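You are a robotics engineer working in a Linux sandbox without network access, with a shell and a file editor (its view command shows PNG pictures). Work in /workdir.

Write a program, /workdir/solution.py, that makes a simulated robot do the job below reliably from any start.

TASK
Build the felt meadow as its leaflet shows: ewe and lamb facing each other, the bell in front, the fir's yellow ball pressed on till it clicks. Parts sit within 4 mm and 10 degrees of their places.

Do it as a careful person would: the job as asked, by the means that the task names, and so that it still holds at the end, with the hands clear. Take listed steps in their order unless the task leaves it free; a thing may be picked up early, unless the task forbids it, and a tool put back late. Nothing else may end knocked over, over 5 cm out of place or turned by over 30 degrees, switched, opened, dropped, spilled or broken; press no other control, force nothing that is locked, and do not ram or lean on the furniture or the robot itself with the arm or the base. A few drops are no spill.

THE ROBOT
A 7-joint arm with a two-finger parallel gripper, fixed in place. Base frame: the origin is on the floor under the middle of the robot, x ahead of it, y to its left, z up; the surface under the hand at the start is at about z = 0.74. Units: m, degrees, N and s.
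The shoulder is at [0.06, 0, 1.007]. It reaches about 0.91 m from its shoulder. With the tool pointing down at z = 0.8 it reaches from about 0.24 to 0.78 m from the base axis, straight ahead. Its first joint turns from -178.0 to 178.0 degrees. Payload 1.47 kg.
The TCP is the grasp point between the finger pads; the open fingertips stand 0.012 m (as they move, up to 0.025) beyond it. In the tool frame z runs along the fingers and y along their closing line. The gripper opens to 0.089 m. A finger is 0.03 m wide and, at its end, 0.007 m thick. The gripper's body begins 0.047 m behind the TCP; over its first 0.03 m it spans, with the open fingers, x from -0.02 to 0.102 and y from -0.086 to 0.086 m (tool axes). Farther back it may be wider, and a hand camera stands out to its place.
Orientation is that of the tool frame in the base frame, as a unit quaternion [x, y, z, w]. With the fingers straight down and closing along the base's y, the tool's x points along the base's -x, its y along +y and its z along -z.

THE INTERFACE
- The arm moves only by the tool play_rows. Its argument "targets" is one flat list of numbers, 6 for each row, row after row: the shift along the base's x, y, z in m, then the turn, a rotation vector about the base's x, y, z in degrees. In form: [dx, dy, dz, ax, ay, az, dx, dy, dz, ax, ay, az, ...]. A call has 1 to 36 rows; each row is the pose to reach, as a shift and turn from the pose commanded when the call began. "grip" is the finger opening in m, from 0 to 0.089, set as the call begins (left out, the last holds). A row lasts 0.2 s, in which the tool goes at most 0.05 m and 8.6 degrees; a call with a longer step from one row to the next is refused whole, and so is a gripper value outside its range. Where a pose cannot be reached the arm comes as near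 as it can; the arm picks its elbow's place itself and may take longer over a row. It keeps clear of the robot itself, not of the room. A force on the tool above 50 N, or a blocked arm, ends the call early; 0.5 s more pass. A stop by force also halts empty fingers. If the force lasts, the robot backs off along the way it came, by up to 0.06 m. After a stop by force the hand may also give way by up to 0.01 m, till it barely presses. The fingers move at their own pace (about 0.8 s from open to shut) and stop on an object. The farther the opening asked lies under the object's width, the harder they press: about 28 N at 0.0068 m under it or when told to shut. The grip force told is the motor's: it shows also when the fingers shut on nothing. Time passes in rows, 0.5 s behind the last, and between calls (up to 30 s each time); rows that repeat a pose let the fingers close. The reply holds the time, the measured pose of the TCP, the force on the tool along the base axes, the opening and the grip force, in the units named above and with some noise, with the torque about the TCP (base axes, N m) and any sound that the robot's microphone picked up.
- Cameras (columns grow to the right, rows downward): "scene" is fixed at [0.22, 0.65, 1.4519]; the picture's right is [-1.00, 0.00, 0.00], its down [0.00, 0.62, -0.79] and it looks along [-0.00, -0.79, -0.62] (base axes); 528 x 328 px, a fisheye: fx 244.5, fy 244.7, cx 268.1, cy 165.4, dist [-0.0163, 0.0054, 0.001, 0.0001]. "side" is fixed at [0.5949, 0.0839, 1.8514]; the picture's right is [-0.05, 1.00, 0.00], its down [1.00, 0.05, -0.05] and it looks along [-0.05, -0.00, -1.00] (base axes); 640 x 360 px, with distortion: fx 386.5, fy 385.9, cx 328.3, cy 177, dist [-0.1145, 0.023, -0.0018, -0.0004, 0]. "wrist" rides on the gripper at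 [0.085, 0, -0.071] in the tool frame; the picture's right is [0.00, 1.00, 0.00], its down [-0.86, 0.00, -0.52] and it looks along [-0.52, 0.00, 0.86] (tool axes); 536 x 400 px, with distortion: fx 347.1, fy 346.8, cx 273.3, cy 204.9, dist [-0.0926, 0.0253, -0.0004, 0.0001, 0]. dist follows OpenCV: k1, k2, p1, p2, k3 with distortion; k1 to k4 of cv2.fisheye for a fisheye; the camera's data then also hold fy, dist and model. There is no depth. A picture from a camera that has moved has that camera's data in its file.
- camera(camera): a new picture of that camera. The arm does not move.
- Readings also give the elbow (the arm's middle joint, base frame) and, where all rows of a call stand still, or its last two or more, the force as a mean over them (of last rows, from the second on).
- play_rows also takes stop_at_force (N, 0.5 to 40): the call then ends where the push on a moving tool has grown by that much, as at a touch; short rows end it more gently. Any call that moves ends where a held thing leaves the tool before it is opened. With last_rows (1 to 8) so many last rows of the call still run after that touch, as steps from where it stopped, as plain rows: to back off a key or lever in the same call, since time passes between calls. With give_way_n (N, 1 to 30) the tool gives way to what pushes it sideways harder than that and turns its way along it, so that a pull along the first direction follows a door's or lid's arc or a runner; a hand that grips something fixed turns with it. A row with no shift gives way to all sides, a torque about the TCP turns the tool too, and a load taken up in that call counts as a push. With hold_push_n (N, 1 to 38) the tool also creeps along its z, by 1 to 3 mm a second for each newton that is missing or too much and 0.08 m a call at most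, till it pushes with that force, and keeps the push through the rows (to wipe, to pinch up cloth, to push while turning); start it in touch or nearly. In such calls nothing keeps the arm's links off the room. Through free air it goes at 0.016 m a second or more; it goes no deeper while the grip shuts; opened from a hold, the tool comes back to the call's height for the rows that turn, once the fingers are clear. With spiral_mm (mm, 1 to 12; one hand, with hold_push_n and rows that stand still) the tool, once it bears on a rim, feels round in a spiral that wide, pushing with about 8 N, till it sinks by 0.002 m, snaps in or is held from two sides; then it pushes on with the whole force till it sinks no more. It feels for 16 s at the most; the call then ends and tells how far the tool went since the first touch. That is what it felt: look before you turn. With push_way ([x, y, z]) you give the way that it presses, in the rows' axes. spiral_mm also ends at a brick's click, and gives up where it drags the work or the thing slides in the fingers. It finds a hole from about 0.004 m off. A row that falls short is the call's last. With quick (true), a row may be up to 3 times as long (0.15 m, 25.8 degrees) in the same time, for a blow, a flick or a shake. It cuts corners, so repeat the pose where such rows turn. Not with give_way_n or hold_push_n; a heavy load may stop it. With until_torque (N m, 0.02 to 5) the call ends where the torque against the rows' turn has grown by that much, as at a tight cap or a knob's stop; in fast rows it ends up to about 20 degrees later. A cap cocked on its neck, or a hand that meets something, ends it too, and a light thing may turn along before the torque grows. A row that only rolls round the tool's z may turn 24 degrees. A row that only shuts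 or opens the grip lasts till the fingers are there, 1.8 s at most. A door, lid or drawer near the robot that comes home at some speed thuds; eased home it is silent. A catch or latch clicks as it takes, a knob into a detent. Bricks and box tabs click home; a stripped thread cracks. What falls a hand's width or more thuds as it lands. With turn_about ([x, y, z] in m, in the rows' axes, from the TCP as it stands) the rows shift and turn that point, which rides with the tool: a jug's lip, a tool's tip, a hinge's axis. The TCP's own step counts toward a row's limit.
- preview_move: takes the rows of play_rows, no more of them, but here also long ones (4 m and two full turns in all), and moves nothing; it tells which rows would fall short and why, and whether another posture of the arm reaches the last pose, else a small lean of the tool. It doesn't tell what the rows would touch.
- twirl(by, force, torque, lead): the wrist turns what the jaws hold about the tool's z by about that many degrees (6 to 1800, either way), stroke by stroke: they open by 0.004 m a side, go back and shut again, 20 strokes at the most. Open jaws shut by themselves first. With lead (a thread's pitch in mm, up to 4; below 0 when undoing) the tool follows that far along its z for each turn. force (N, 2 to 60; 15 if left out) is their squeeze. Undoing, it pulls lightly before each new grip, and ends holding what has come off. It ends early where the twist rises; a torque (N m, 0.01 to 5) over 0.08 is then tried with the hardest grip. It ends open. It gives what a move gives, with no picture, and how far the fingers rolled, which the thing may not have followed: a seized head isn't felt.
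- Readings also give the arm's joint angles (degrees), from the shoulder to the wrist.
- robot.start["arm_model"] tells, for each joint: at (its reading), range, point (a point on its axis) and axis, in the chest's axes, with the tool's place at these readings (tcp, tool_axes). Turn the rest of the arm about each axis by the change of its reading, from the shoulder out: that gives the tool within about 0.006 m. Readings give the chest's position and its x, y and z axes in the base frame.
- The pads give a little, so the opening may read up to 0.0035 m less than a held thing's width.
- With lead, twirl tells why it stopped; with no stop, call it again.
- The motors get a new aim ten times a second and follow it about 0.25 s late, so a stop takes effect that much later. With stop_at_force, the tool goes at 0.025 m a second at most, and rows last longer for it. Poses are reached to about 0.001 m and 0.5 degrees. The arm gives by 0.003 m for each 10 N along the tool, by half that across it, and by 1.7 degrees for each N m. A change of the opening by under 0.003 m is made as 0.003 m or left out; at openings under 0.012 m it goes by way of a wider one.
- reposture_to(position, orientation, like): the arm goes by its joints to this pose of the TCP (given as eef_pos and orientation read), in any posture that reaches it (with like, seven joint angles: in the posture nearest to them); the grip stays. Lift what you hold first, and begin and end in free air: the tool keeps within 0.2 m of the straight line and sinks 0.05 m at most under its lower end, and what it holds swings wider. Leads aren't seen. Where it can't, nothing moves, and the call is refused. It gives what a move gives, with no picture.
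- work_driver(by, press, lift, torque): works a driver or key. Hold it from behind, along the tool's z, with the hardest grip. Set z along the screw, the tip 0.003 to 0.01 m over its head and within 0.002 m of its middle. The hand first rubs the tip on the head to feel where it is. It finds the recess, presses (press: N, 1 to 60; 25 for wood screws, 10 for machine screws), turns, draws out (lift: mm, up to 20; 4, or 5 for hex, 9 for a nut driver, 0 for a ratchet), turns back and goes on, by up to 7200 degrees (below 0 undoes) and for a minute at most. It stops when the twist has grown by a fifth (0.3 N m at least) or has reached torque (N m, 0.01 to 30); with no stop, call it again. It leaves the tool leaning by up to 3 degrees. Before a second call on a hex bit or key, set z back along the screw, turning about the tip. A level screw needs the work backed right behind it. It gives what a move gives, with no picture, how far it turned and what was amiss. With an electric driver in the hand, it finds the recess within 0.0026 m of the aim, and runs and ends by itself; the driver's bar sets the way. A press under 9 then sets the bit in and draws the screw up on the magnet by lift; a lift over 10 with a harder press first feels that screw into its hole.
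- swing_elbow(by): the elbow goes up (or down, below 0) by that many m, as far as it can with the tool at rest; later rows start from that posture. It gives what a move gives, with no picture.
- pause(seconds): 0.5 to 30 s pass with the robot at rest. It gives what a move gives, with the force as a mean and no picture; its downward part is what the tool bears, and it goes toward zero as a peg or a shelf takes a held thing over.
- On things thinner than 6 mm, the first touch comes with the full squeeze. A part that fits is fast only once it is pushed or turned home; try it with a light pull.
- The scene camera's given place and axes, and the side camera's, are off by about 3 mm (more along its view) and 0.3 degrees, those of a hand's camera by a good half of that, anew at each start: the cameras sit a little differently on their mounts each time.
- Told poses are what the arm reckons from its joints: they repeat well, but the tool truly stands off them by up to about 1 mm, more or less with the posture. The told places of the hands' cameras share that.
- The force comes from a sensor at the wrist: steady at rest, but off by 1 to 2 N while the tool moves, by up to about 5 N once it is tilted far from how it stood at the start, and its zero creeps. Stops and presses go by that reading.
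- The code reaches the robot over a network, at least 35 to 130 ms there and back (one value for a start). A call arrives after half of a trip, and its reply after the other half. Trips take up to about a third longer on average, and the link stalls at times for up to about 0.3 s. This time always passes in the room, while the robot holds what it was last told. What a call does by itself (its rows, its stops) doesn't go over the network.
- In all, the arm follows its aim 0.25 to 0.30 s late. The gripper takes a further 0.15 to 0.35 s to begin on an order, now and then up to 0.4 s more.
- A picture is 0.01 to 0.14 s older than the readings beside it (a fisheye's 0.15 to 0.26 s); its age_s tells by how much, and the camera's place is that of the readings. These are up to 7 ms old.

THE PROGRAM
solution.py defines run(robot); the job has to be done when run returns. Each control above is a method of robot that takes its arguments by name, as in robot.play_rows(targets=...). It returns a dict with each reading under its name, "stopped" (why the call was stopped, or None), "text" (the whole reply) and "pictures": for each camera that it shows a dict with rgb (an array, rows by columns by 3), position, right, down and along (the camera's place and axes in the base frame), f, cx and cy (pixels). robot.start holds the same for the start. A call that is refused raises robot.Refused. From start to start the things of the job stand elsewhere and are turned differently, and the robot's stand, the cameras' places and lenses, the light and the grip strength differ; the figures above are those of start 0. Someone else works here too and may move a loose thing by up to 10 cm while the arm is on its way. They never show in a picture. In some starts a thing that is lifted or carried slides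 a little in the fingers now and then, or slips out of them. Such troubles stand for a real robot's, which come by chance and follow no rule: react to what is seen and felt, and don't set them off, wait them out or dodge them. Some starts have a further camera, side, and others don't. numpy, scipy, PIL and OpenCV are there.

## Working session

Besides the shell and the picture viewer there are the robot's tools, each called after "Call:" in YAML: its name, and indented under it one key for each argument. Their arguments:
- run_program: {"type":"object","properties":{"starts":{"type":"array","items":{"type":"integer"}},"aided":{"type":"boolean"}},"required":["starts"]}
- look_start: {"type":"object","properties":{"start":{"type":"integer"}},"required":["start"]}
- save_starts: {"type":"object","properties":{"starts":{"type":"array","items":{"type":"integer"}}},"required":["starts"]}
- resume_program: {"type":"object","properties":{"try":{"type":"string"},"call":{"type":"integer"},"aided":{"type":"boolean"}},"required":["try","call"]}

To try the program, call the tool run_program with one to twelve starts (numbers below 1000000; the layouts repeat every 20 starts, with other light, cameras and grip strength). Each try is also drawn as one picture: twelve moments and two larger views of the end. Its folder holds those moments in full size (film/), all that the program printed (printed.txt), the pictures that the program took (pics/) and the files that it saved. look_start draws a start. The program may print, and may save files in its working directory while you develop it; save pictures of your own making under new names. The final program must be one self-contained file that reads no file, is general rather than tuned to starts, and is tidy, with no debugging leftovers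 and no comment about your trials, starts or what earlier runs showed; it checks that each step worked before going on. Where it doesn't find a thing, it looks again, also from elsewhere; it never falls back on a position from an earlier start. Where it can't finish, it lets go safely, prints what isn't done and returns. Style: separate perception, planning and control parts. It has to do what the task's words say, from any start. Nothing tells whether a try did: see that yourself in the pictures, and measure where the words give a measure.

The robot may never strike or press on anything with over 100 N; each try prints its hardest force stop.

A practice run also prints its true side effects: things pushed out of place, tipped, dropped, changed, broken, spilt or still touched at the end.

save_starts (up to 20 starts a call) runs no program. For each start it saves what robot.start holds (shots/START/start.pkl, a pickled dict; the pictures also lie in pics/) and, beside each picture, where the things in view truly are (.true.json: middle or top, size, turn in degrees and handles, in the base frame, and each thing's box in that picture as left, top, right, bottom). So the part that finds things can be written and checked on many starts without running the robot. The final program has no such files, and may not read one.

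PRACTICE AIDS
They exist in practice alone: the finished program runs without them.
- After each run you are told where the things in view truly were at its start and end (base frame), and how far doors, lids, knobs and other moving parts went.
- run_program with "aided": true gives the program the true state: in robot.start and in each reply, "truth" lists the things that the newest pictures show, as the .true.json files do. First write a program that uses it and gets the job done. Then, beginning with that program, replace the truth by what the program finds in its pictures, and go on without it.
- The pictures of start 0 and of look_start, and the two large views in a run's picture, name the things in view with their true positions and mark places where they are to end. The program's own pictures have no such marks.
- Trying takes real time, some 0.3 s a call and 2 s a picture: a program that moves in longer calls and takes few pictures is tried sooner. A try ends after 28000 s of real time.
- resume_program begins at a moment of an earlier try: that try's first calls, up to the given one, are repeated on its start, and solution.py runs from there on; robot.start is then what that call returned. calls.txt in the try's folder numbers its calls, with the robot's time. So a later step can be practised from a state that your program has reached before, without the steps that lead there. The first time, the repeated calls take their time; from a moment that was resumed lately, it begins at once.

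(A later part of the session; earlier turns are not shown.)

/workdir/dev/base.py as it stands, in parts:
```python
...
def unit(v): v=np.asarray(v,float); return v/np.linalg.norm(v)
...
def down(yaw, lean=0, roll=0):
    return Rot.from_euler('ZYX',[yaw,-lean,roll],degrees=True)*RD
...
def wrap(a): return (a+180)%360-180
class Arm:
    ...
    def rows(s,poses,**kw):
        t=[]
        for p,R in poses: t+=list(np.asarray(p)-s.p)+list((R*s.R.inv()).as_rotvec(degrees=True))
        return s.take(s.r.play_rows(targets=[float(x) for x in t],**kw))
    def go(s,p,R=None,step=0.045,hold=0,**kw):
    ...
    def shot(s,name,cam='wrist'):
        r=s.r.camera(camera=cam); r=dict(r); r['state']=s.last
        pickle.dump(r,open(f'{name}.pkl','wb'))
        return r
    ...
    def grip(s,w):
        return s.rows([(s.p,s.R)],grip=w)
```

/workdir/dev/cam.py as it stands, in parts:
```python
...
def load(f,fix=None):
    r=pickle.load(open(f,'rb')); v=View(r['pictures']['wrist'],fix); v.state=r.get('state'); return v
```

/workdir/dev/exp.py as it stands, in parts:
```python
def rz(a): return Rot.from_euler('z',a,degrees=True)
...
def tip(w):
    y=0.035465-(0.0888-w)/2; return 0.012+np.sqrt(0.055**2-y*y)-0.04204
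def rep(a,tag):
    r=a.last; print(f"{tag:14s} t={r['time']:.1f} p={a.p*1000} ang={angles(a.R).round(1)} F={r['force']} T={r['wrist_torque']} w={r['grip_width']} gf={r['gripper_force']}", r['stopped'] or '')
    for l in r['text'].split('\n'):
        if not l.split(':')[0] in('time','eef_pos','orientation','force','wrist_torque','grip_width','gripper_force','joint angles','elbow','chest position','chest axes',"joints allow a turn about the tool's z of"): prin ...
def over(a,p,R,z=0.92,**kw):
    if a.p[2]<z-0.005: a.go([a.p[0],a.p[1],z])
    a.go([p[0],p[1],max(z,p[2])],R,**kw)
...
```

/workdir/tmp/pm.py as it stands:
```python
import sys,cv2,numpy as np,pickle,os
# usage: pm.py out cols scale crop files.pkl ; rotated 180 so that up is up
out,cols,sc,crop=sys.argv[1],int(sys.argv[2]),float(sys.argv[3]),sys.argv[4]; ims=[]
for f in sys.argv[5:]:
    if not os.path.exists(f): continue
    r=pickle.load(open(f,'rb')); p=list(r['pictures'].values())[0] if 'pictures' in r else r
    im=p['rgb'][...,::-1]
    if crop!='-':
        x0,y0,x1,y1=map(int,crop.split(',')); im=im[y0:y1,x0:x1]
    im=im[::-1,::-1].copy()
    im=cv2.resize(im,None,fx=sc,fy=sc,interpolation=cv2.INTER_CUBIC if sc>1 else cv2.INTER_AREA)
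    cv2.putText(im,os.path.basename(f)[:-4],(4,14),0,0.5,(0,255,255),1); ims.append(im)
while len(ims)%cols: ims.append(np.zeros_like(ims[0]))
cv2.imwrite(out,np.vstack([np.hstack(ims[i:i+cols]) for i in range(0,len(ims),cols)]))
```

Call:
run_program:
  starts: [9]

```text
start 9: the program ran to its end; ended at 169 s after 119 calls; force stops 3, the hardest at 99 N; side effects: none; picture: runs/009_start9/film.png
truly, at the start (base frame, m): meadow slab middle [0.429, -0.088, 0.761], turned 89.0 degrees; black leg middle [0.32, 0.081, 0.779], turned -90.0 degrees; black leg middle [0.32, 0.037, 0.779], turned -90.0 degrees; black leg middle [0.32, -0.007, 0.779], turned -90.0 degrees; black leg middle [0.32, -0.051, 0.779], turned -90.0 degrees; ewe body middle [0.543, 0.236, 0.785], turned -103.0 degrees; ewe head middle [0.453, 0.216, 0.763], turned -102.0 degrees; bell collar middle [0.456, 0.14, 0.76], turned -80.0 degrees; tail pompom middle [0.56, 0.101, 0.757], turned -142.0 degrees; brown leg middle [0.32, -0.109, 0.774], turned -90.0 degrees; brown leg middle [0.32, -0.153, 0.774], turned -90.0 degrees; brown leg middle [0.32, -0.197, 0.774], turned -90.0 degrees; lamb body middle [0.276, -0.363, 0.775], turned -48.0 degrees; lamb head middle [0.371, 0.274, 0.761], turned 118.0 degrees; fir trunk middle [0.39, -0.31, 0.816], turned -90.0 degrees; largest fir tier middle [0.465, -0.39, 0.759], turned -90.0 degrees
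truly, at the end (base frame, m): meadow slab middle [0.451, -0.164, 0.761], turned 92.0 degrees; black leg middle [0.335, -0.001, 0.779], turned -87.0 degrees; black leg middle [0.337, -0.045, 0.779], turned -88.0 degrees; black leg middle [0.34, -0.091, 0.779], turned -88.0 degrees; black leg middle [0.342, -0.135, 0.779], turned -89.0 degrees; ewe body middle [0.551, 0.165, 0.785], turned -100.0 degrees; ewe head middle [0.462, 0.141, 0.763], turned -99.0 degrees; bell collar middle [0.468, 0.065, 0.76], turned -77.0 degrees; tail pompom middle [0.573, 0.03, 0.757], turned -142.0 degrees; lamb body middle [0.314, -0.446, 0.775], turned -45.0 degrees; lamb head middle [0.377, 0.194, 0.761], turned 121.0 degrees; fir trunk middle [0.432, -0.395, 0.816], turned -99.0 degrees; largest fir tier middle [0.503, -0.465, 0.759], turned -87.0 degrees; large fir tier middle [0.581, -0.386, 0.759], turned -114.0 degrees; small fir tier middle [0.583, -0.497, 0.759], turned 33.0 degrees; smallest fir tier middle [0.499, -0.383, 0.759], turned -87.0 degrees
-0.04, -0.06, 0.03] w=0.0 gf=22.9 
      | mean force: [1.15, 0.01, 0.42]
      | stops so far: 2, the hardest at 67 N
tierL lift     t=155.6 p=[ 547.1 -315.5  793.4] ang=[-179.9    0.3   -0. ] F=[0.8, -0.4, -0.1] T=[0.03, -0.04, 0.03] w=0.0 gf=22.8 
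      | mean force: [0.17, -0.38, 0.07]
      | stops so far: 2, the hardest at 67 N
refused it found no way there; nothing moved
STOP stopped in row 18: the force on the tool passed its limit at 99 N (the readings are from after the stop); the commanded pose is now the measured one
off [-0.0027  0.0008  0.0029] time: 163.4
eef_pos: [0.5444, -0.3147, 0.7963]
orientation: [1.0, 0.004, -0.011, -0.003]
force: [-0.2, -0.2, 1.1]
mean force: [0.78, 1.63, 9.71]
wrist_torque: [-0.01, -0.01, 0.02]
grip_width: 0.0
gripper_force: 22.7
joint angles: [-4.9, 38.5, -33.2, 99.0, 25.2, 51.6, -49.3]
elbow: [0.2729, -0.0471, 1.209]
joints allow a turn about the tool's z of: [240.0, -170.0]
chest position: [0.0, -0.0001, 1.007]
chest axes: [[1.0, -0.0001, 0.0], [0.0001, 1.0, 0.0], [0.0, 0.0, 1.0]]
stops so far: 3, the hardest at 99 N
stopped in row 18: the force on the tool passed its limit at 99 N (the readings are from after the stop); the commanded pose is now the measured one
off [-0.0014  0.0005  0.0224] time: 165.4
eef_pos: [0.5456, -0.3151, 0.7961]
orientation: [1.0, -0.003, -0.006, -0.002]
force: [-18.2, 12.9, 40.4]
mean force: [-18.71, 13.15, 40.6]
wrist_torque: [0.35, 1.0, -0.17]
grip_width: 0.0
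gripper_force: 22.3
joint angles: [-5.0, 38.6, -33.0, 99.0, 25.6, 50.9, -48.8]
elbow: [0.2741, -0.048, 1.209]
joints allow a turn about the tool's z of: [240.0, -170.0]
chest position: [-0.0008, 0.0008, 1.007]
chest axes: [[1.0, 0.0, 0.0011], [0.0, 1.0, -0.0007], [-0.0011, 0.0007, 1.0]]
stops so far: 3, the hardest at 99 N
back           t=165.4 p=[ 545.6 -315.1  796.1] ang=[179.7   0.7  -0.2] F=[-18.2, 12.9, 40.4] T=[0.35, 1.0, -0.17] w=0.0 gf=22.3 
      | mean force: [-18.71, 13.15, 40.6]
      | stops so far: 3, the hardest at 99 N
off [ 0.0006  0.0007 -0.0214] time: 168.6
eef_pos: [0.5476, -0.3149, 0.8018]
orientation: [1.0, 0.003, 0.005, 0.003]
force: [0.1, 0.0, 0.4]
wrist_torque: [0.0, 0.01, 0.03]
grip_width: 0.0668
gripper_force: 0.0
joint angles: [-4.8, 37.0, -32.8, 100.6, 25.4, 49.2, -49.3]
elbow: [0.2681, -0.0459, 1.2149]
joints allow a turn about the tool's z of: [240.0, -170.0]
chest position: [0.0001, -0.0, 1.0072]
chest axes: [[1.0, 0.0, 0.0], [0.0, 1.0, 0.0], [0.0, 0.0, 1.0]]
stops so far: 3, the hardest at 99 N
```

```bash
cd /workdir && grep -v -E "mean force|^(orient|joint|elbow|chest|wrist_t|grip)" runs/009_start9/printed.txt | head -90;  python tmp/pm.py tmp/a.png 4 0.8 - runs/009_start9/{ewe,ehead,lhead,lamb}_{a,b,c,d}.pkl
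```

```text
ewe at         t=11.1 p=[543.1 234.7 783. ] ang=[-103.     0.1   -0.1] F=[-0.1, -0.2, 0.6] T=[0.04, -0.01, 0.01] w=0.0708 gf=0.1 
ewe shut       t=13.1 p=[543.  234.9 783.4] ang=[-103.     0.    -0.2] F=[0.0, -0.3, 0.7] T=[0.03, 0.0, 0.01] w=0.0528 gf=27.4 
ewe lift       t=14.5 p=[543.3 234.5 802.9] ang=[-102.9    0.    -0.2] F=[0.0, 0.3, -0.5] T=[-0.04, 0.0, 0.0] w=0.0524 gf=27.9 
refused it found no way there; nothing moved
back           t=25.3 p=[543.3 235.6 783.4] ang=[-103.1    0.1    0.1] F=[0.8, 1.0, 2.3] T=[0.03, 0.05, -0.01] w=0.0524 gf=27.5 
ehead at       t=33.8 p=[451.4 205.8 778.1] ang=[-101.8    0.1    0.1] F=[-0.2, 0.4, 0.6] T=[-0.07, -0.04, 0.01] w=0.0436 gf=0.1 
ehead shut     t=35.5 p=[451.4 205.8 778.2] ang=[-101.8    0.1    0.1] F=[-0.3, 0.4, 0.5] T=[-0.06, -0.04, 0.01] w=0.0268 gf=28.4 
ehead lift     t=37.0 p=[452.1 207.3 797.7] ang=[-102.1   -0.1   -0.1] F=[-0.5, -0.2, 0.4] T=[0.03, -0.07, 0.01] w=0.0268 gf=27.9 
refused it found no way there; nothing moved
back           t=44.9 p=[451.5 206.7 778.5] ang=[-101.9    0.4    0.1] F=[-0.2, 0.3, 0.7] T=[0.06, -0.09, 0.01] w=0.0268 gf=27.6 
lhead at       t=57.2 p=[367.4 281.7 777.8] ang=[118.4   0.2  -0. ] F=[-0.2, -0.1, 0.0] T=[0.0, -0.04, 0.01] w=0.0413 gf=0.1 
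lhead shut     t=58.7 p=[367.4 281.7 777.8] ang=[118.4   0.2  -0. ] F=[-0.2, -0.1, 0.2] T=[0.01, -0.03, 0.01] w=0.0228 gf=28.1 
lhead lift     t=60.1 p=[366.8 280.7 796.5] ang=[118.4  -0.    0.3] F=[0.0, -0.1, 0.6] T=[0.01, -0.01, 0.01] w=0.0228 gf=27.9 
refused it found no way there; nothing moved
back           t=69.7 p=[366.7 281.3 777.4] ang=[118.2  -0.1  -0.1] F=[0.0, -0.2, 0.1] T=[0.02, 0.0, 0.01] w=0.0228 gf=28.1 
lamb at        t=80.6 p=[ 278.6 -365.4  781.1] ang=[131.8  -0.    0.1] F=[-0.4, 0.0, -0.1] T=[-0.01, -0.05, 0.02] w=0.0592 gf=0.1 
lamb shut      t=82.6 p=[ 278.6 -365.3  781.3] ang=[132.1  -0.    0. ] F=[-0.6, 0.2, 0.3] T=[-0.03, -0.09, 0.02] w=0.04 gf=28.4 
lamb lift      t=84.0 p=[ 278.7 -364.9  799.7] ang=[132.1  -0.1  -0. ] F=[-0.1, -0.1, 0.0] T=[0.01, -0.02, 0.01] w=0.04 gf=27.6 
refused it found no way there; nothing moved
off [-0.0016  0.0016  0.0003] time: 93.8
eef_pos: [0.2771, -0.3633, 0.8]
force: [-0.1, 0.0, -0.1]
back           t=95.6 p=[ 279.1 -365.1  781.8] ang=[131.8   0.1  -0.2] F=[0.0, 0.4, 0.5] T=[-0.05, -0.04, 0.02] w=0.04 gf=27.6 
tail at        t=106.2 p=[560.8  99.7 775.6] ang=[179.7  -0.2  -0.2] F=[0.2, 0.3, 0.6] T=[-0.04, 0.03, 0.01] w=0.0364 gf=0.2 
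tail shut      t=107.7 p=[560.8  99.7 775.6] ang=[179.7  -0.2  -0.2] F=[0.1, 0.2, 0.5] T=[-0.04, 0.02, 0.01] w=0.0116 gf=27.2 
tail lift      t=109.1 p=[561.   99.6 795.3] ang=[-179.8    0.1    0.3] F=[-0.3, 0.0, 0.0] T=[0.0, -0.05, 0.01] w=0.0116 gf=28.0 
refused it found no way there; nothing moved
back           t=117.6 p=[560.7 100.2 776.7] ang=[-179.7    0.1    0.2] F=[-0.3, -0.1, 0.2] T=[0.01, -0.04, 0.01] w=0.0116 gf=27.8 
ball at        t=127.8 p=[ 384.2 -406.8  775.4] ang=[90.  -0.2 -0.2] F=[-0.2, 0.0, 0.5] T=[-0.01, -0.04, 0.02] w=0.0396 gf=0.0 
ball shut      t=129.2 p=[ 384.2 -406.8  775.5] ang=[90.  -0.2 -0.2] F=[-0.2, 0.0, 0.5] T=[-0.01, -0.04, 0.01] w=0.0144 gf=27.7 
ball lift      t=130.8 p=[ 384.1 -406.4  796.2] ang=[90.   0.4 -0.1] F=[-0.4, 0.0, 0.2] T=[0.0, -0.06, 0.02] w=0.0144 gf=27.9 
refused it found no way there; nothing moved
STOP stopped in row 17: the force on the tool passed its limit at 54 N (the readings are from after the stop); the commanded pose is now the measured one
off [-0.0109  0.0815  0.041 ] time: 138.9
eef_pos: [0.3732, -0.3249, 0.8372]
force: [-0.7, 3.7, 2.7]
stops so far: 1, the hardest at 54 N
stopped in row 17: the force on the tool passed its limit at 54 N (the readings are from after the stop); the commanded pose is now the measured one
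STOP stopped in row 8: the force on the tool passed its limit at 67 N (the readings are from after the stop); the commanded pose is now the measured one
off [-0.007   0.0678  0.0541] time: 140.9
eef_pos: [0.3771, -0.3388, 0.8305]
force: [-1.1, 5.1, 1.3]
stops so far: 2, the hardest at 67 N
stopped in row 8: the force on the tool passed its limit at 67 N (the readings are from after the stop); the commanded pose is now the measured one
back           t=140.9 p=[ 377.1 -338.8  830.5] ang=[103.7  -1.4  -2.5] F=[-1.1, 5.1, 1.3] T=[-0.16, -0.17, 0.23] w=0.0144 gf=28.2 stopped in row 8: the force on the tool passed its limit at 67 N (the readings are from after the stop); the commanded pose is now the measured one
      | stops so far: 2, the hardest at 67 N
      | stopped in row 8: the force on the tool passed its limit at 67 N (the readings are from after the stop); the commanded pose is now the measured one
off [0.0126 0.0134 0.0054] time: 144.8
eef_pos: [0.3967, -0.3932, 0.8313]
force: [-9.7, 30.8, 20.4]
stops so far: 2, the hardest at 67 N
off [-0.0024 -0.012  -0.0058] time: 146.0
eef_pos: [0.3943, -0.4052, 0.9242]
force: [0.0, 0.3, -0.2]
stops so far: 2, the hardest at 67 N
tierL at       t=152.6 p=[ 547.1 -316.1  773.5] ang=[179.7  -0.1   0.3] F=[1.6, -0.1, 0.5] T=[0.04, 0.0, -0.03] w=0.0664 gf=0.3 
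      | stops so far: 2, the hardest at 67 N
tierL shut     t=154.2 p=[ 547.1 -316.3  773.5] ang=[179.5  -0.1   0.2] F=[0.5, 0.3, 0.0] T=[-0.04, -0.06, 0.03] w=0.0 gf=22.9 
      | stops so far: 2, the hardest at 67 N
tierL lift     t=155.6 p=[ 547.1 -315.5  793.4] ang=[-179.9    0.3   -0. ] F=[0.8, -0.4, -0.1] T=[0.03, -0.04, 0.03] w=0.0 gf=22.8 
      | stops so far: 2, the hardest at 67 N
refused it found no way there; nothing moved
STOP stopped in row 18: the force on the tool passed its limit at 99 N (the readings are from after the stop); the commanded pose is now the measured one
off [-0.0027  0.0008  0.0029] time: 163.4
eef_pos: [0.5444, -0.3147, 0.7963]
force: [-0.2, -0.2, 1.1]
stops so far: 3, the hardest at 99 N
stopped in row 18: the force on the tool passed its limit at 99 N (the readings are from after the stop); the commanded pose is now the measured one
off [-0.0014  0.0005  0.0224] time: 165.4
eef_pos: [0.5456, -0.3151, 0.7961]
force: [-18.2, 12.9, 40.4]
stops so far: 3, the hardest at 99 N
back           t=165.4 p=[ 545.6 -315.1  796.1] ang=[179.7   0.7  -0.2] F=[-18.2, 12.9, 40.4] T=[0.35, 1.0, -0.17] w=0.0 gf=22.3 
      | stops so far: 3, the hardest at 99 N
off [ 0.0006  0.0007 -0.0214] time: 168.6
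eef_pos: [0.5476, -0.3149, 0.8018]
force: [0.1, 0.0, 0.4]
stops so far: 3, the hardest at 99 N
```

View /workdir/runs/009_start9/film.png

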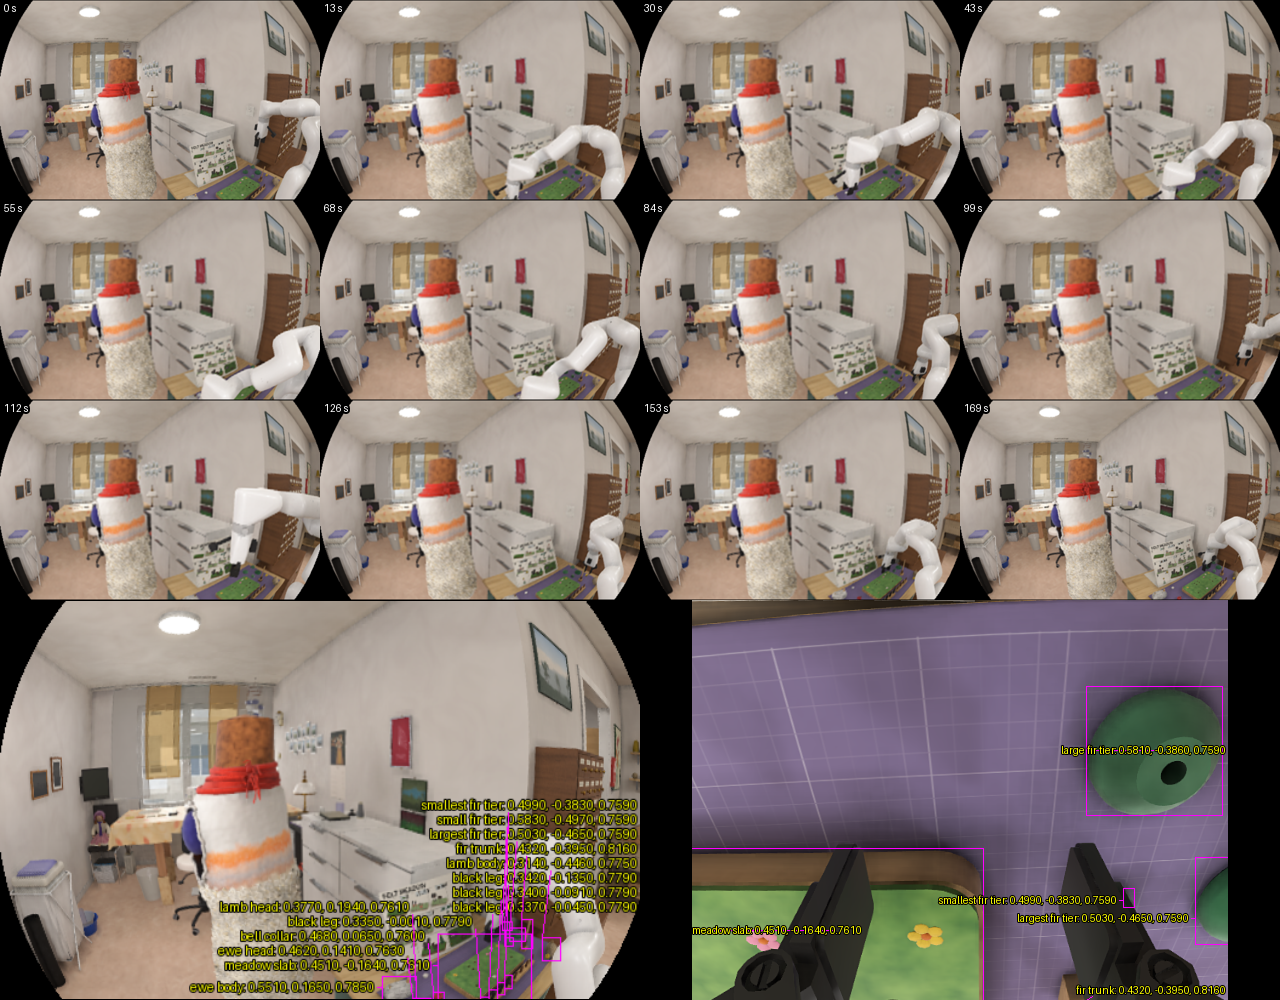

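View /workdir/tmp/a.png

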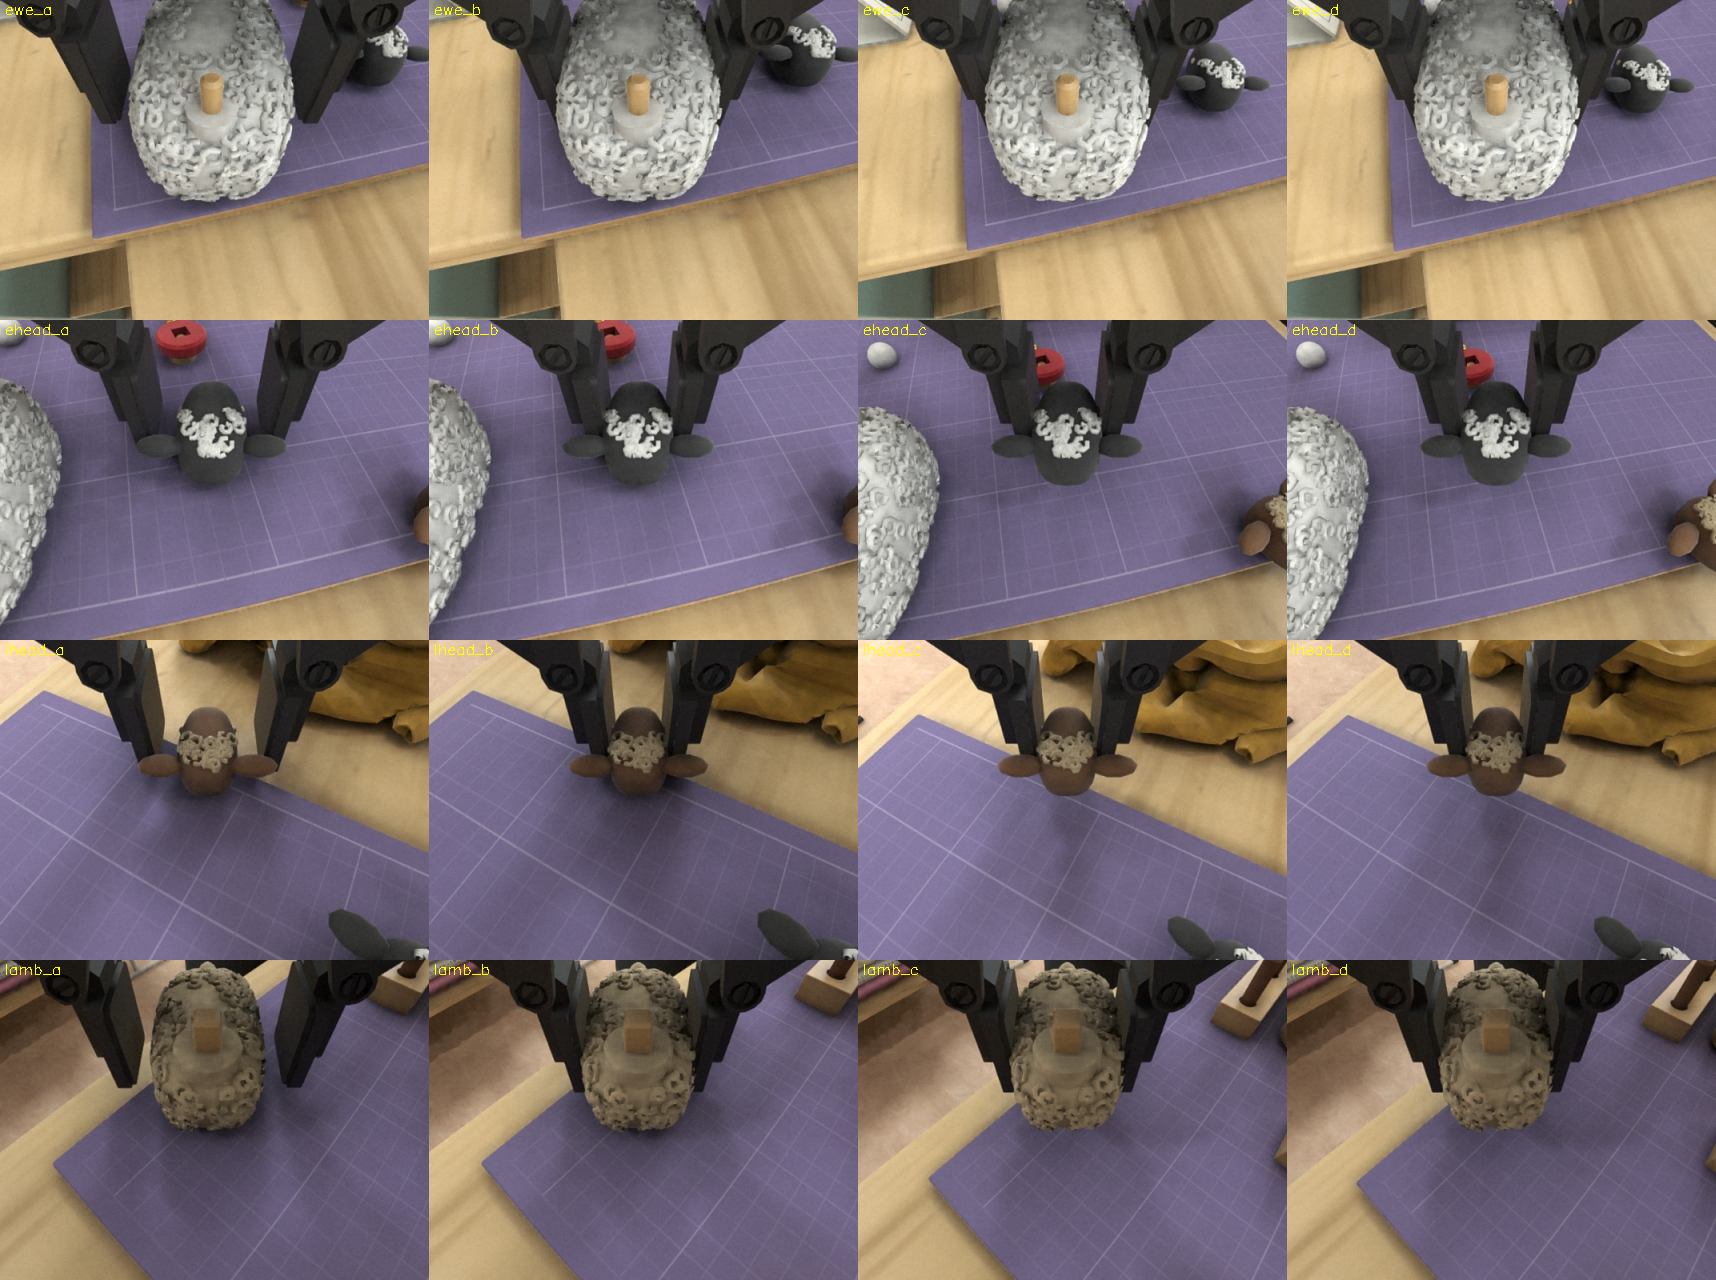

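```bash
cd /workdir && python tmp/pm.py tmp/a.png 4 2 170,200,390,400 runs/009_start9/{tail,ball}_{a,b,c,d}.pkl
```

```text
(no output)
```

View /workdir/tmp/a.png

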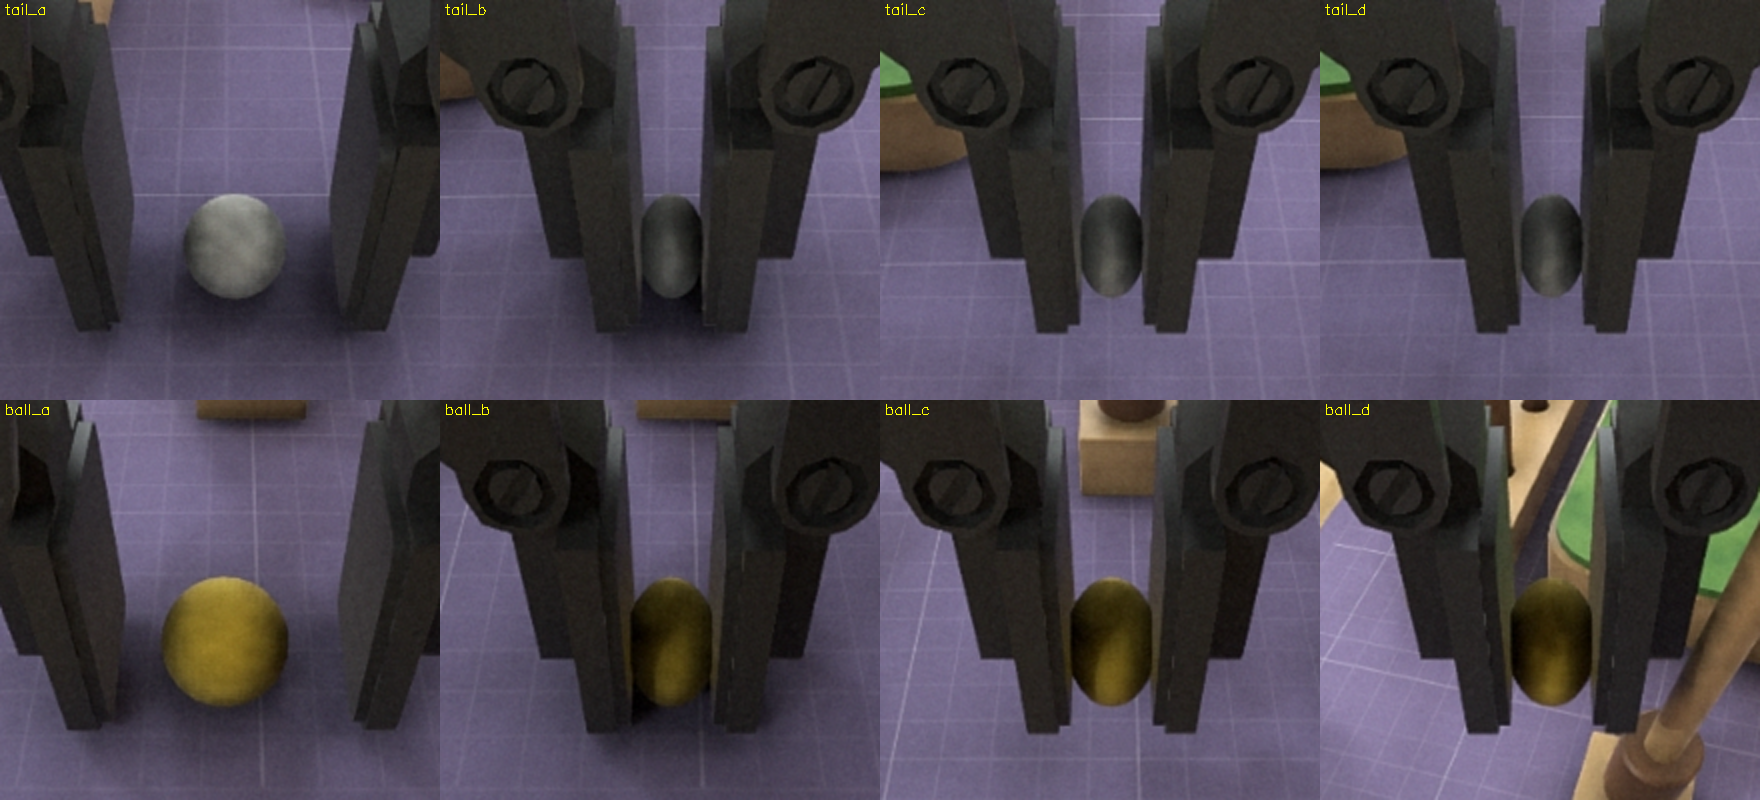

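```bash
cd /workdir && cat dev/base.py dev/exp.py > solution.py; cat >> solution.py <<'EOF'
def line(a,p,R,hold=1):
    p=np.array(p,float); w=(R*a.R.inv()).as_rotvec(degrees=True); n=int(max(np.linalg.norm(p-a.p)/0.04,np.linalg.norm(w)/7))+1
    P=[(a.p+(p-a.p)*k/n,Rot.from_rotvec(w*k/n,degrees=True)*a.R) for k in range(1,n+1)]+[(p,R)]*hold
    a.rows(P); print('line',a.p-p,(a.R*R.inv()).as_rotvec(degrees=True),a.last['joint angles'])
def show(a,name):
    p0,R0=a.p.copy(),a.R
    a.go([p0[0],p0[1],1.0],hold=1); p1=a.p.copy()
    a.go([0.42,0.1,1.1],down(190)); a.go([0.2,0.35,1.15],down(270),hold=1); p2,R2=a.p.copy(),a.R
    d=unit([0.42,-0.80,-0.42]); z=-d; x=unit(np.cross([0,0,1],z)); x=np.cross(z,x); x=x*np.sign(x[2]); 
    R=Rot.from_matrix(np.array([x,np.cross(z,x),z]).T)
    p=np.array([0.05,0.65,1.453])+d*0.115
    line(a,p+d*0.08,R); line(a,p,R,3); a.r.pause(seconds=0.6)
    a.shot(name+'_u','scene'); a.shot(name+'_w'); rep(a,'shown')
    line(a,p+d*0.08,R); line(a,p2,R2)
    a.go([0.42,0.1,1.1],down(190)); a.go(p1,R0,hold=1); a.go(p0+[0,0,0.03],R0,hold=2)
def run(robot):
    a=Arm(robot)
    for name,x,y,yaw,w,h,off,gy in (('ewe',543.4,234.7,-102.98,53,12,0,0),('ehead',453.7,215.2,-102,26,4,9,0),('lhead',371.3,273.0,118.4,23,3,9,0),('lamb',278.5,-365.2,-48.04,41,8,0,0),('tail',560.5,100,180,18,1.5,0,0.015),('ball',384.1,-406.6,90,22,2,0,0.019),('tierL',547,-315.6,180,49,1.5,0,0)):
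        az=np.degrees(np.arctan2(y,x-60))+180; ty=yaw if abs(wrap(yaw-az))<110 else yaw+180
        R=down(ty); c=np.array([x,y,749+h])/1000+rz(yaw).apply([off/1000,0,0]); p=c+[0,0,tip(w/1000)]
        wo=w/1000+0.018
        over(a,p,R,0.95,grip=wo,hold=1); a.go(p+[0,0,0.03],R,step=0.03,hold=2); a.go(p,R,step=0.01,hold=2); rep(a,name+' at'); a.shot(name+'_a')
        a.grip(gy); rep(a,name+' shut'); a.shot(name+'_b')
        a.go(p+[0,0,0.02],R,step=0.01,hold=2); rep(a,name+' lift'); a.shot(name+'_c')
        show(a,name); a.shot(name+'_d')
        a.go(p+[0,0,0.0005],R,step=0.005,hold=2); rep(a,'back'); a.grip(wo); a.go(p+[0,0,0.05],R,hold=1)
EOF
```

```text
(no output)
```

Call:
run_program:
  starts: [9]

```text
start 9: the program ran to its end; ended at 314 s after 182 calls; force stops 0; side effects: none; picture: runs/010_start9/film.png
truly, at the start (base frame, m): meadow slab middle [0.429, -0.088, 0.761], turned 89.0 degrees; black leg middle [0.32, 0.081, 0.779], turned -90.0 degrees; black leg middle [0.32, 0.037, 0.779], turned -90.0 degrees; black leg middle [0.32, -0.007, 0.779], turned -90.0 degrees; black leg middle [0.32, -0.051, 0.779], turned -90.0 degrees; ewe body middle [0.543, 0.236, 0.785], turned -103.0 degrees; ewe head middle [0.453, 0.216, 0.763], turned -102.0 degrees; bell collar middle [0.456, 0.14, 0.76], turned -80.0 degrees; tail pompom middle [0.56, 0.101, 0.757], turned -142.0 degrees; brown leg middle [0.32, -0.109, 0.774], turned -90.0 degrees; brown leg middle [0.32, -0.153, 0.774], turned -90.0 degrees; brown leg middle [0.32, -0.197, 0.774], turned -90.0 degrees; lamb body middle [0.276, -0.363, 0.775], turned -48.0 degrees; lamb head middle [0.371, 0.274, 0.761], turned 118.0 degrees; fir trunk middle [0.39, -0.31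, 0.816], turned -90.0 degrees; largest fir tier middle [0.465, -0.39, 0.759], turned -90.0 degrees
truly, at the end (base frame, m): meadow slab middle [0.429, -0.088, 0.761], turned 89.0 degrees; black leg middle [0.32, 0.081, 0.779], turned -90.0 degrees; black leg middle [0.32, 0.037, 0.779], turned -90.0 degrees; black leg middle [0.32, -0.007, 0.779], turned -90.0 degrees; black leg middle [0.32, -0.051, 0.779], turned -90.0 degrees; ewe body middle [0.543, 0.235, 0.785], turned -101.0 degrees; ewe head middle [0.453, 0.217, 0.763], turned -103.0 degrees; bell collar middle [0.456, 0.14, 0.76], turned -80.0 degrees; tail pompom middle [0.56, 0.1, 0.757], turned -143.0 degrees; brown leg middle [0.32, -0.109, 0.774], turned -90.0 degrees; brown leg middle [0.32, -0.153, 0.774], turned -90.0 degrees; brown leg middle [0.32, -0.197, 0.774], turned -90.0 degrees; lamb body middle [0.278, -0.362, 0.775], turned -48.0 degrees; lamb head middle [0.371, 0.274, 0.761], turned 118.0 degrees; fir trunk middle [0.39, -0.31, 0.816], turned -90.0 degrees; largest fir tier middle [0.465, -0.39, 0.759], turned -90.0 degrees
truly, parts that move: dress form torso turns from 0 (shut) to 360 (open) degrees: -0 at the start, -0 to -0 on the way, -0 at the end
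406.7  775.8] ang=[90.  -0.1 -0.2] F=[0.0, 0.1, 0.0] T=[-0.02, 0.01, 0.03] w=0.0396 gf=0.2 
      | mean force: [-0.06, -0.12, -0.06]
ball shut      t=231.2 p=[ 384.1 -406.7  775.8] ang=[90.  -0.1 -0.2] F=[-0.1, 0.0, -0.2] T=[-0.01, -0.01, 0.03] w=0.0192 gf=1.6 
      | mean force: [-0.08, 0.04, -0.08]
ball lift      t=232.8 p=[ 384.3 -407.1  796.5] ang=[89.9 -0.   0.2] F=[-0.2, 0.2, 0.0] T=[-0.04, -0.02, 0.02] w=0.0196 gf=1.6 
      | mean force: [-0.28, 0.27, 0.07]
line [0.0004 0.0003 0.0004] [ 0.0818 -0.1281 -0.23  ] [78.1, -24.5, -11.0, 125.4, 123.3, 59.6, -121.7]
line [-0.0002  0.0002 -0.0006] [-0.0627 -0.0096  0.15  ] [79.6, -14.3, -5.1, 111.6, 127.8, 52.8, -122.0]
shown          t=246.8 p=[  98.3  557.9 1403.9] ang=[ 117.9  -65.1 -180. ] F=[0.8, -0.4, -0.1] T=[-0.03, -0.05, 0.16] w=0.0196 gf=1.6 
      | mean force: [0.56, -0.04, 0.1]
line [ 0.0005 -0.     -0.0005] [-0.0627 -0.0096  0.15  ] [78.9, -24.5, -11.8, 125.5, 123.0, 59.7, -121.6]
line [-0.0006 -0.0003  0.0013] [-0.081  -0.081   0.4049] [48.2, -18.4, 15.7, 104.4, 4.9, 93.4, -26.6]
back           t=264.8 p=[ 384.8 -406.8  776.2] ang=[89.8  0.2  0. ] F=[-0.2, 0.0, 0.0] T=[0.0, -0.03, 0.03] w=0.0188 gf=0.1 
      | mean force: [-0.12, -0.38, 0.23]
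tierL at       t=275.5 p=[ 546.9 -315.8  773.6] ang=[179.9  -0.2   0.2] F=[-0.2, -0.2, 0.3] T=[0.03, -0.03, 0.03] w=0.0668 gf=0.0 
      | mean force: [-0.22, -0.17, 0.27]
tierL shut     t=277.2 p=[ 546.8 -315.9  773.8] ang=[179.9  -0.    0.1] F=[-0.3, 0.0, 0.3] T=[-0.01, -0.06, 0.03] w=0.0484 gf=27.5 
      | mean force: [-0.39, 0.1, 0.55]
tierL lift     t=278.7 p=[ 546.9 -315.5  792.5] ang=[179.9  -0.    0.1] F=[-0.2, -0.1, -0.1] T=[0.01, -0.04, 0.03] w=0.0484 gf=27.6 
      | mean force: [-0.18, -0.15, 0.06]
line [ 0.     -0.0003  0.0003] [ 0.0936 -0.176  -0.0126] [64.4, -24.0, -0.6, 126.1, 125.3, 64.3, -118.8]
line [ 0.0002  0.0002 -0.0008] [-0.0091 -0.2268  0.1019] [65.9, -14.4, 6.4, 112.0, 129.2, 55.3, -120.2]
shown          t=293.7 p=[  98.7  557.9 1403.7] ang=[117.4 -65.2 179.5] F=[0.8, -0.4, -0.1] T=[-0.03, -0.05, 0.16] w=0.0476 gf=25.9 
      | mean force: [0.81, 0.02, 0.0]
line [ 0.0002 -0.001   0.0003] [0.1519 0.1586 0.189 ] [65.8, -24.1, -1.7, 126.2, 125.4, 64.0, -119.0]
line [-0.0001  0.0001  0.0007] [-0.0005 -0.1621  0.0001] [37.3, -19.4, 24.1, 104.1, 7.4, 93.6, -29.1]
back           t=311.3 p=[ 547.4 -315.2  773.9] ang=[179.8  -0.3  -0.1] F=[0.2, -0.3, 0.3] T=[0.05, 0.03, 0.03] w=0.0476 gf=25.5 
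      | mean force: [0.19, -0.25, 0.34]
```

```bash
cd /workdir && grep -E "shut|lift|shown|back" runs/010_start9/printed.txt | cut -c1-170; python - <<'EOF'
import pickle,cv2,numpy as np
ims=[]
for n in 'ewe ehead lhead lamb tail ball tierL'.split():
    r=pickle.load(open(f'runs/010_start9/{n}_u.pkl','rb')); p=r['pictures']['scene']
    R=np.array([p['right'],p['down'],p['along']]); q=R@(np.array(r['state']['eef_pos'])-p['position'])
    uv=cv2.fisheye.projectPoints(q.reshape(1,1,3),np.zeros(3),np.zeros(3),np.array([[p['f'],0,p['cx']],[0,p['fy'],p['cy']],[0,0,1]]),np.array(p['dist']))[0].ravel()
    s=2 if n in('ewe','lamb') else 3.5
    ims.append(cv2.warpAffine(p['rgb'],np.array([[s,0,230-s*uv[0]],[0,s,280-s*uv[1]]]),(460,560),flags=cv2.INTER_CUBIC))
ims.append(ims[0]*0)
im=np.vstack([np.hstack(ims[:4]),np.hstack(ims[4:])]); im=(255*(im/255)**0.6).astype(np.uint8)
cv2.imwrite('tmp/a.png',im[...,::-1])
EOF
```

```text
ewe shut       t=13.6 p=[543.6 234.2 783.3] ang=[-103.1   -0.     0.2] F=[-0.3, -0.2, 0.2] T=[0.02, -0.05, 0.01] w=0.0528 gf=27.9 
ewe lift       t=15.1 p=[544.2 235.2 802.8] ang=[-103.2   -0.1    0.1] F=[0.1, -0.1, -0.1] T=[0.02, 0.0, 0.0] w=0.052 gf=27.5 
shown          t=28.4 p=[  98.4  557.4 1403.7] ang=[117.9 -65.2 179.9] F=[0.7, -0.5, -0.7] T=[0.01, -0.04, 0.11] w=0.052 gf=27.7 
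back           t=45.2 p=[543.  235.  783.9] ang=[-102.8   -0.     0.3] F=[-0.2, 0.5, 0.2] T=[-0.08, -0.04, 0.01] w=0.0524 gf=28.1 
ehead shut     t=55.6 p=[451.9 205.8 778.2] ang=[-101.8   -0.     0.3] F=[0.2, -0.1, 0.4] T=[0.01, 0.0, 0.01] w=0.0268 gf=27.7 
ehead lift     t=57.1 p=[451.6 206.7 797.6] ang=[-102.3    0.4   -0.3] F=[-0.5, 0.1, 0.2] T=[-0.01, -0.08, 0.0] w=0.0268 gf=27.5 
shown          t=70.2 p=[  97.9  557.5 1404.2] ang=[ 117.6  -64.7 -179.9] F=[0.3, -0.4, -0.1] T=[-0.02, -0.02, 0.07] w=0.0268 gf=27.9 
back           t=87.0 p=[451.7 207.  778.5] ang=[-102.2   -0.1   -0.2] F=[-0.5, 0.2, 0.4] T=[-0.04, -0.07, 0.01] w=0.0268 gf=27.7 
lhead shut     t=100.0 p=[367.5 279.9 777.3] ang=[118.2   0.1   0.1] F=[-0.3, -0.2, 0.6] T=[0.01, -0.06, 0.02] w=0.0228 gf=27.9 
lhead lift     t=101.5 p=[367.3 281.2 796.8] ang=[118.7   0.1   0.1] F=[-0.2, -0.1, 0.3] T=[0.02, -0.04, 0.01] w=0.0228 gf=28.1 
shown          t=114.4 p=[  98.5  557.7 1404.4] ang=[ 117.8  -65.  -180. ] F=[0.2, -0.7, -0.1] T=[-0.04, -0.01, 0.05] w=0.0228 gf=27.9 
back           t=131.2 p=[367.1 280.9 777.8] ang=[118.6  -0.1   0.2] F=[-0.3, -0.1, 0.4] T=[0.02, -0.05, 0.02] w=0.0228 gf=28.3 
lamb shut      t=144.3 p=[ 278.8 -364.5  781.5] ang=[132.   -0.1  -0.2] F=[-0.2, -0.4, 0.5] T=[0.05, -0.02, 0.02] w=0.04 gf=27.9 
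lamb lift      t=145.7 p=[ 278.5 -365.6  800.4] ang=[132.   -0.1  -0.2] F=[-0.1, 0.1, -0.2] T=[-0.02, -0.02, 0.02] w=0.04 gf=27.8 
shown          t=159.5 p=[  98.3  557.3 1404.9] ang=[ 118.2  -65.3 -179.4] F=[0.9, -0.3, -0.3] T=[-0.01, -0.05, 0.17] w=0.04 gf=27.4 
back           t=176.9 p=[ 278.4 -365.1  781.5] ang=[131.8   0.2  -0.2] F=[-0.4, -0.1, 0.0] T=[0.01, -0.06, 0.02] w=0.04 gf=26.9 
tail shut      t=189.1 p=[561.3  99.8 775.4] ang=[-180.    -0.     0.1] F=[-0.1, -0.2, 0.6] T=[0.01, -0.01, 0.03] w=0.0159 gf=1.7 
tail lift      t=190.8 p=[560.  100.4 795.2] ang=[-180.    -0.     0.1] F=[-0.3, -0.2, 0.1] T=[0.03, -0.04, 0.02] w=0.0159 gf=1.7 
shown          t=203.0 p=[  97.9  557.8 1404.1] ang=[ 118.6  -65.2 -179.2] F=[0.1, -0.7, -0.1] T=[-0.04, 0.0, 0.05] w=0.0159 gf=0.8 
back           t=219.1 p=[560.8 100.  776.3] ang=[179.9   0.1  -0.1] F=[-0.3, 0.1, 0.2] T=[-0.01, -0.03, 0.03] w=0.0159 gf=1.4 
ball shut      t=231.2 p=[ 384.1 -406.7  775.8] ang=[90.  -0.1 -0.2] F=[-0.1, 0.0, -0.2] T=[-0.01, -0.01, 0.03] w=0.0192 gf=1.6 
ball lift      t=232.8 p=[ 384.3 -407.1  796.5] ang=[89.9 -0.   0.2] F=[-0.2, 0.2, 0.0] T=[-0.04, -0.02, 0.02] w=0.0196 gf=1.6 
shown          t=246.8 p=[  98.3  557.9 1403.9] ang=[ 117.9  -65.1 -180. ] F=[0.8, -0.4, -0.1] T=[-0.03, -0.05, 0.16] w=0.0196 gf=1.6 
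back           t=264.8 p=[ 384.8 -406.8  776.2] ang=[89.8  0.2  0. ] F=[-0.2, 0.0, 0.0] T=[0.0, -0.03, 0.03] w=0.0188 gf=0.1 
tierL shut     t=277.2 p=[ 546.8 -315.9  773.8] ang=[179.9  -0.    0.1] F=[-0.3, 0.0, 0.3] T=[-0.01, -0.06, 0.03] w=0.0484 gf=27.5 
tierL lift     t=278.7 p=[ 546.9 -315.5  792.5] ang=[179.9  -0.    0.1] F=[-0.2, -0.1, -0.1] T=[0.01, -0.04, 0.03] w=0.0484 gf=27.6 
shown          t=293.7 p=[  98.7  557.9 1403.7] ang=[117.4 -65.2 179.5] F=[0.8, -0.4, -0.1] T=[-0.03, -0.05, 0.16] w=0.0476 gf=25.9 
back           t=311.3 p=[ 547.4 -315.2  773.9] ang=[179.8  -0.3  -0.1] F=[0.2, -0.3, 0.3] T=[0.05, 0.03, 0.03] w=0.0476 gf=25.5 
```

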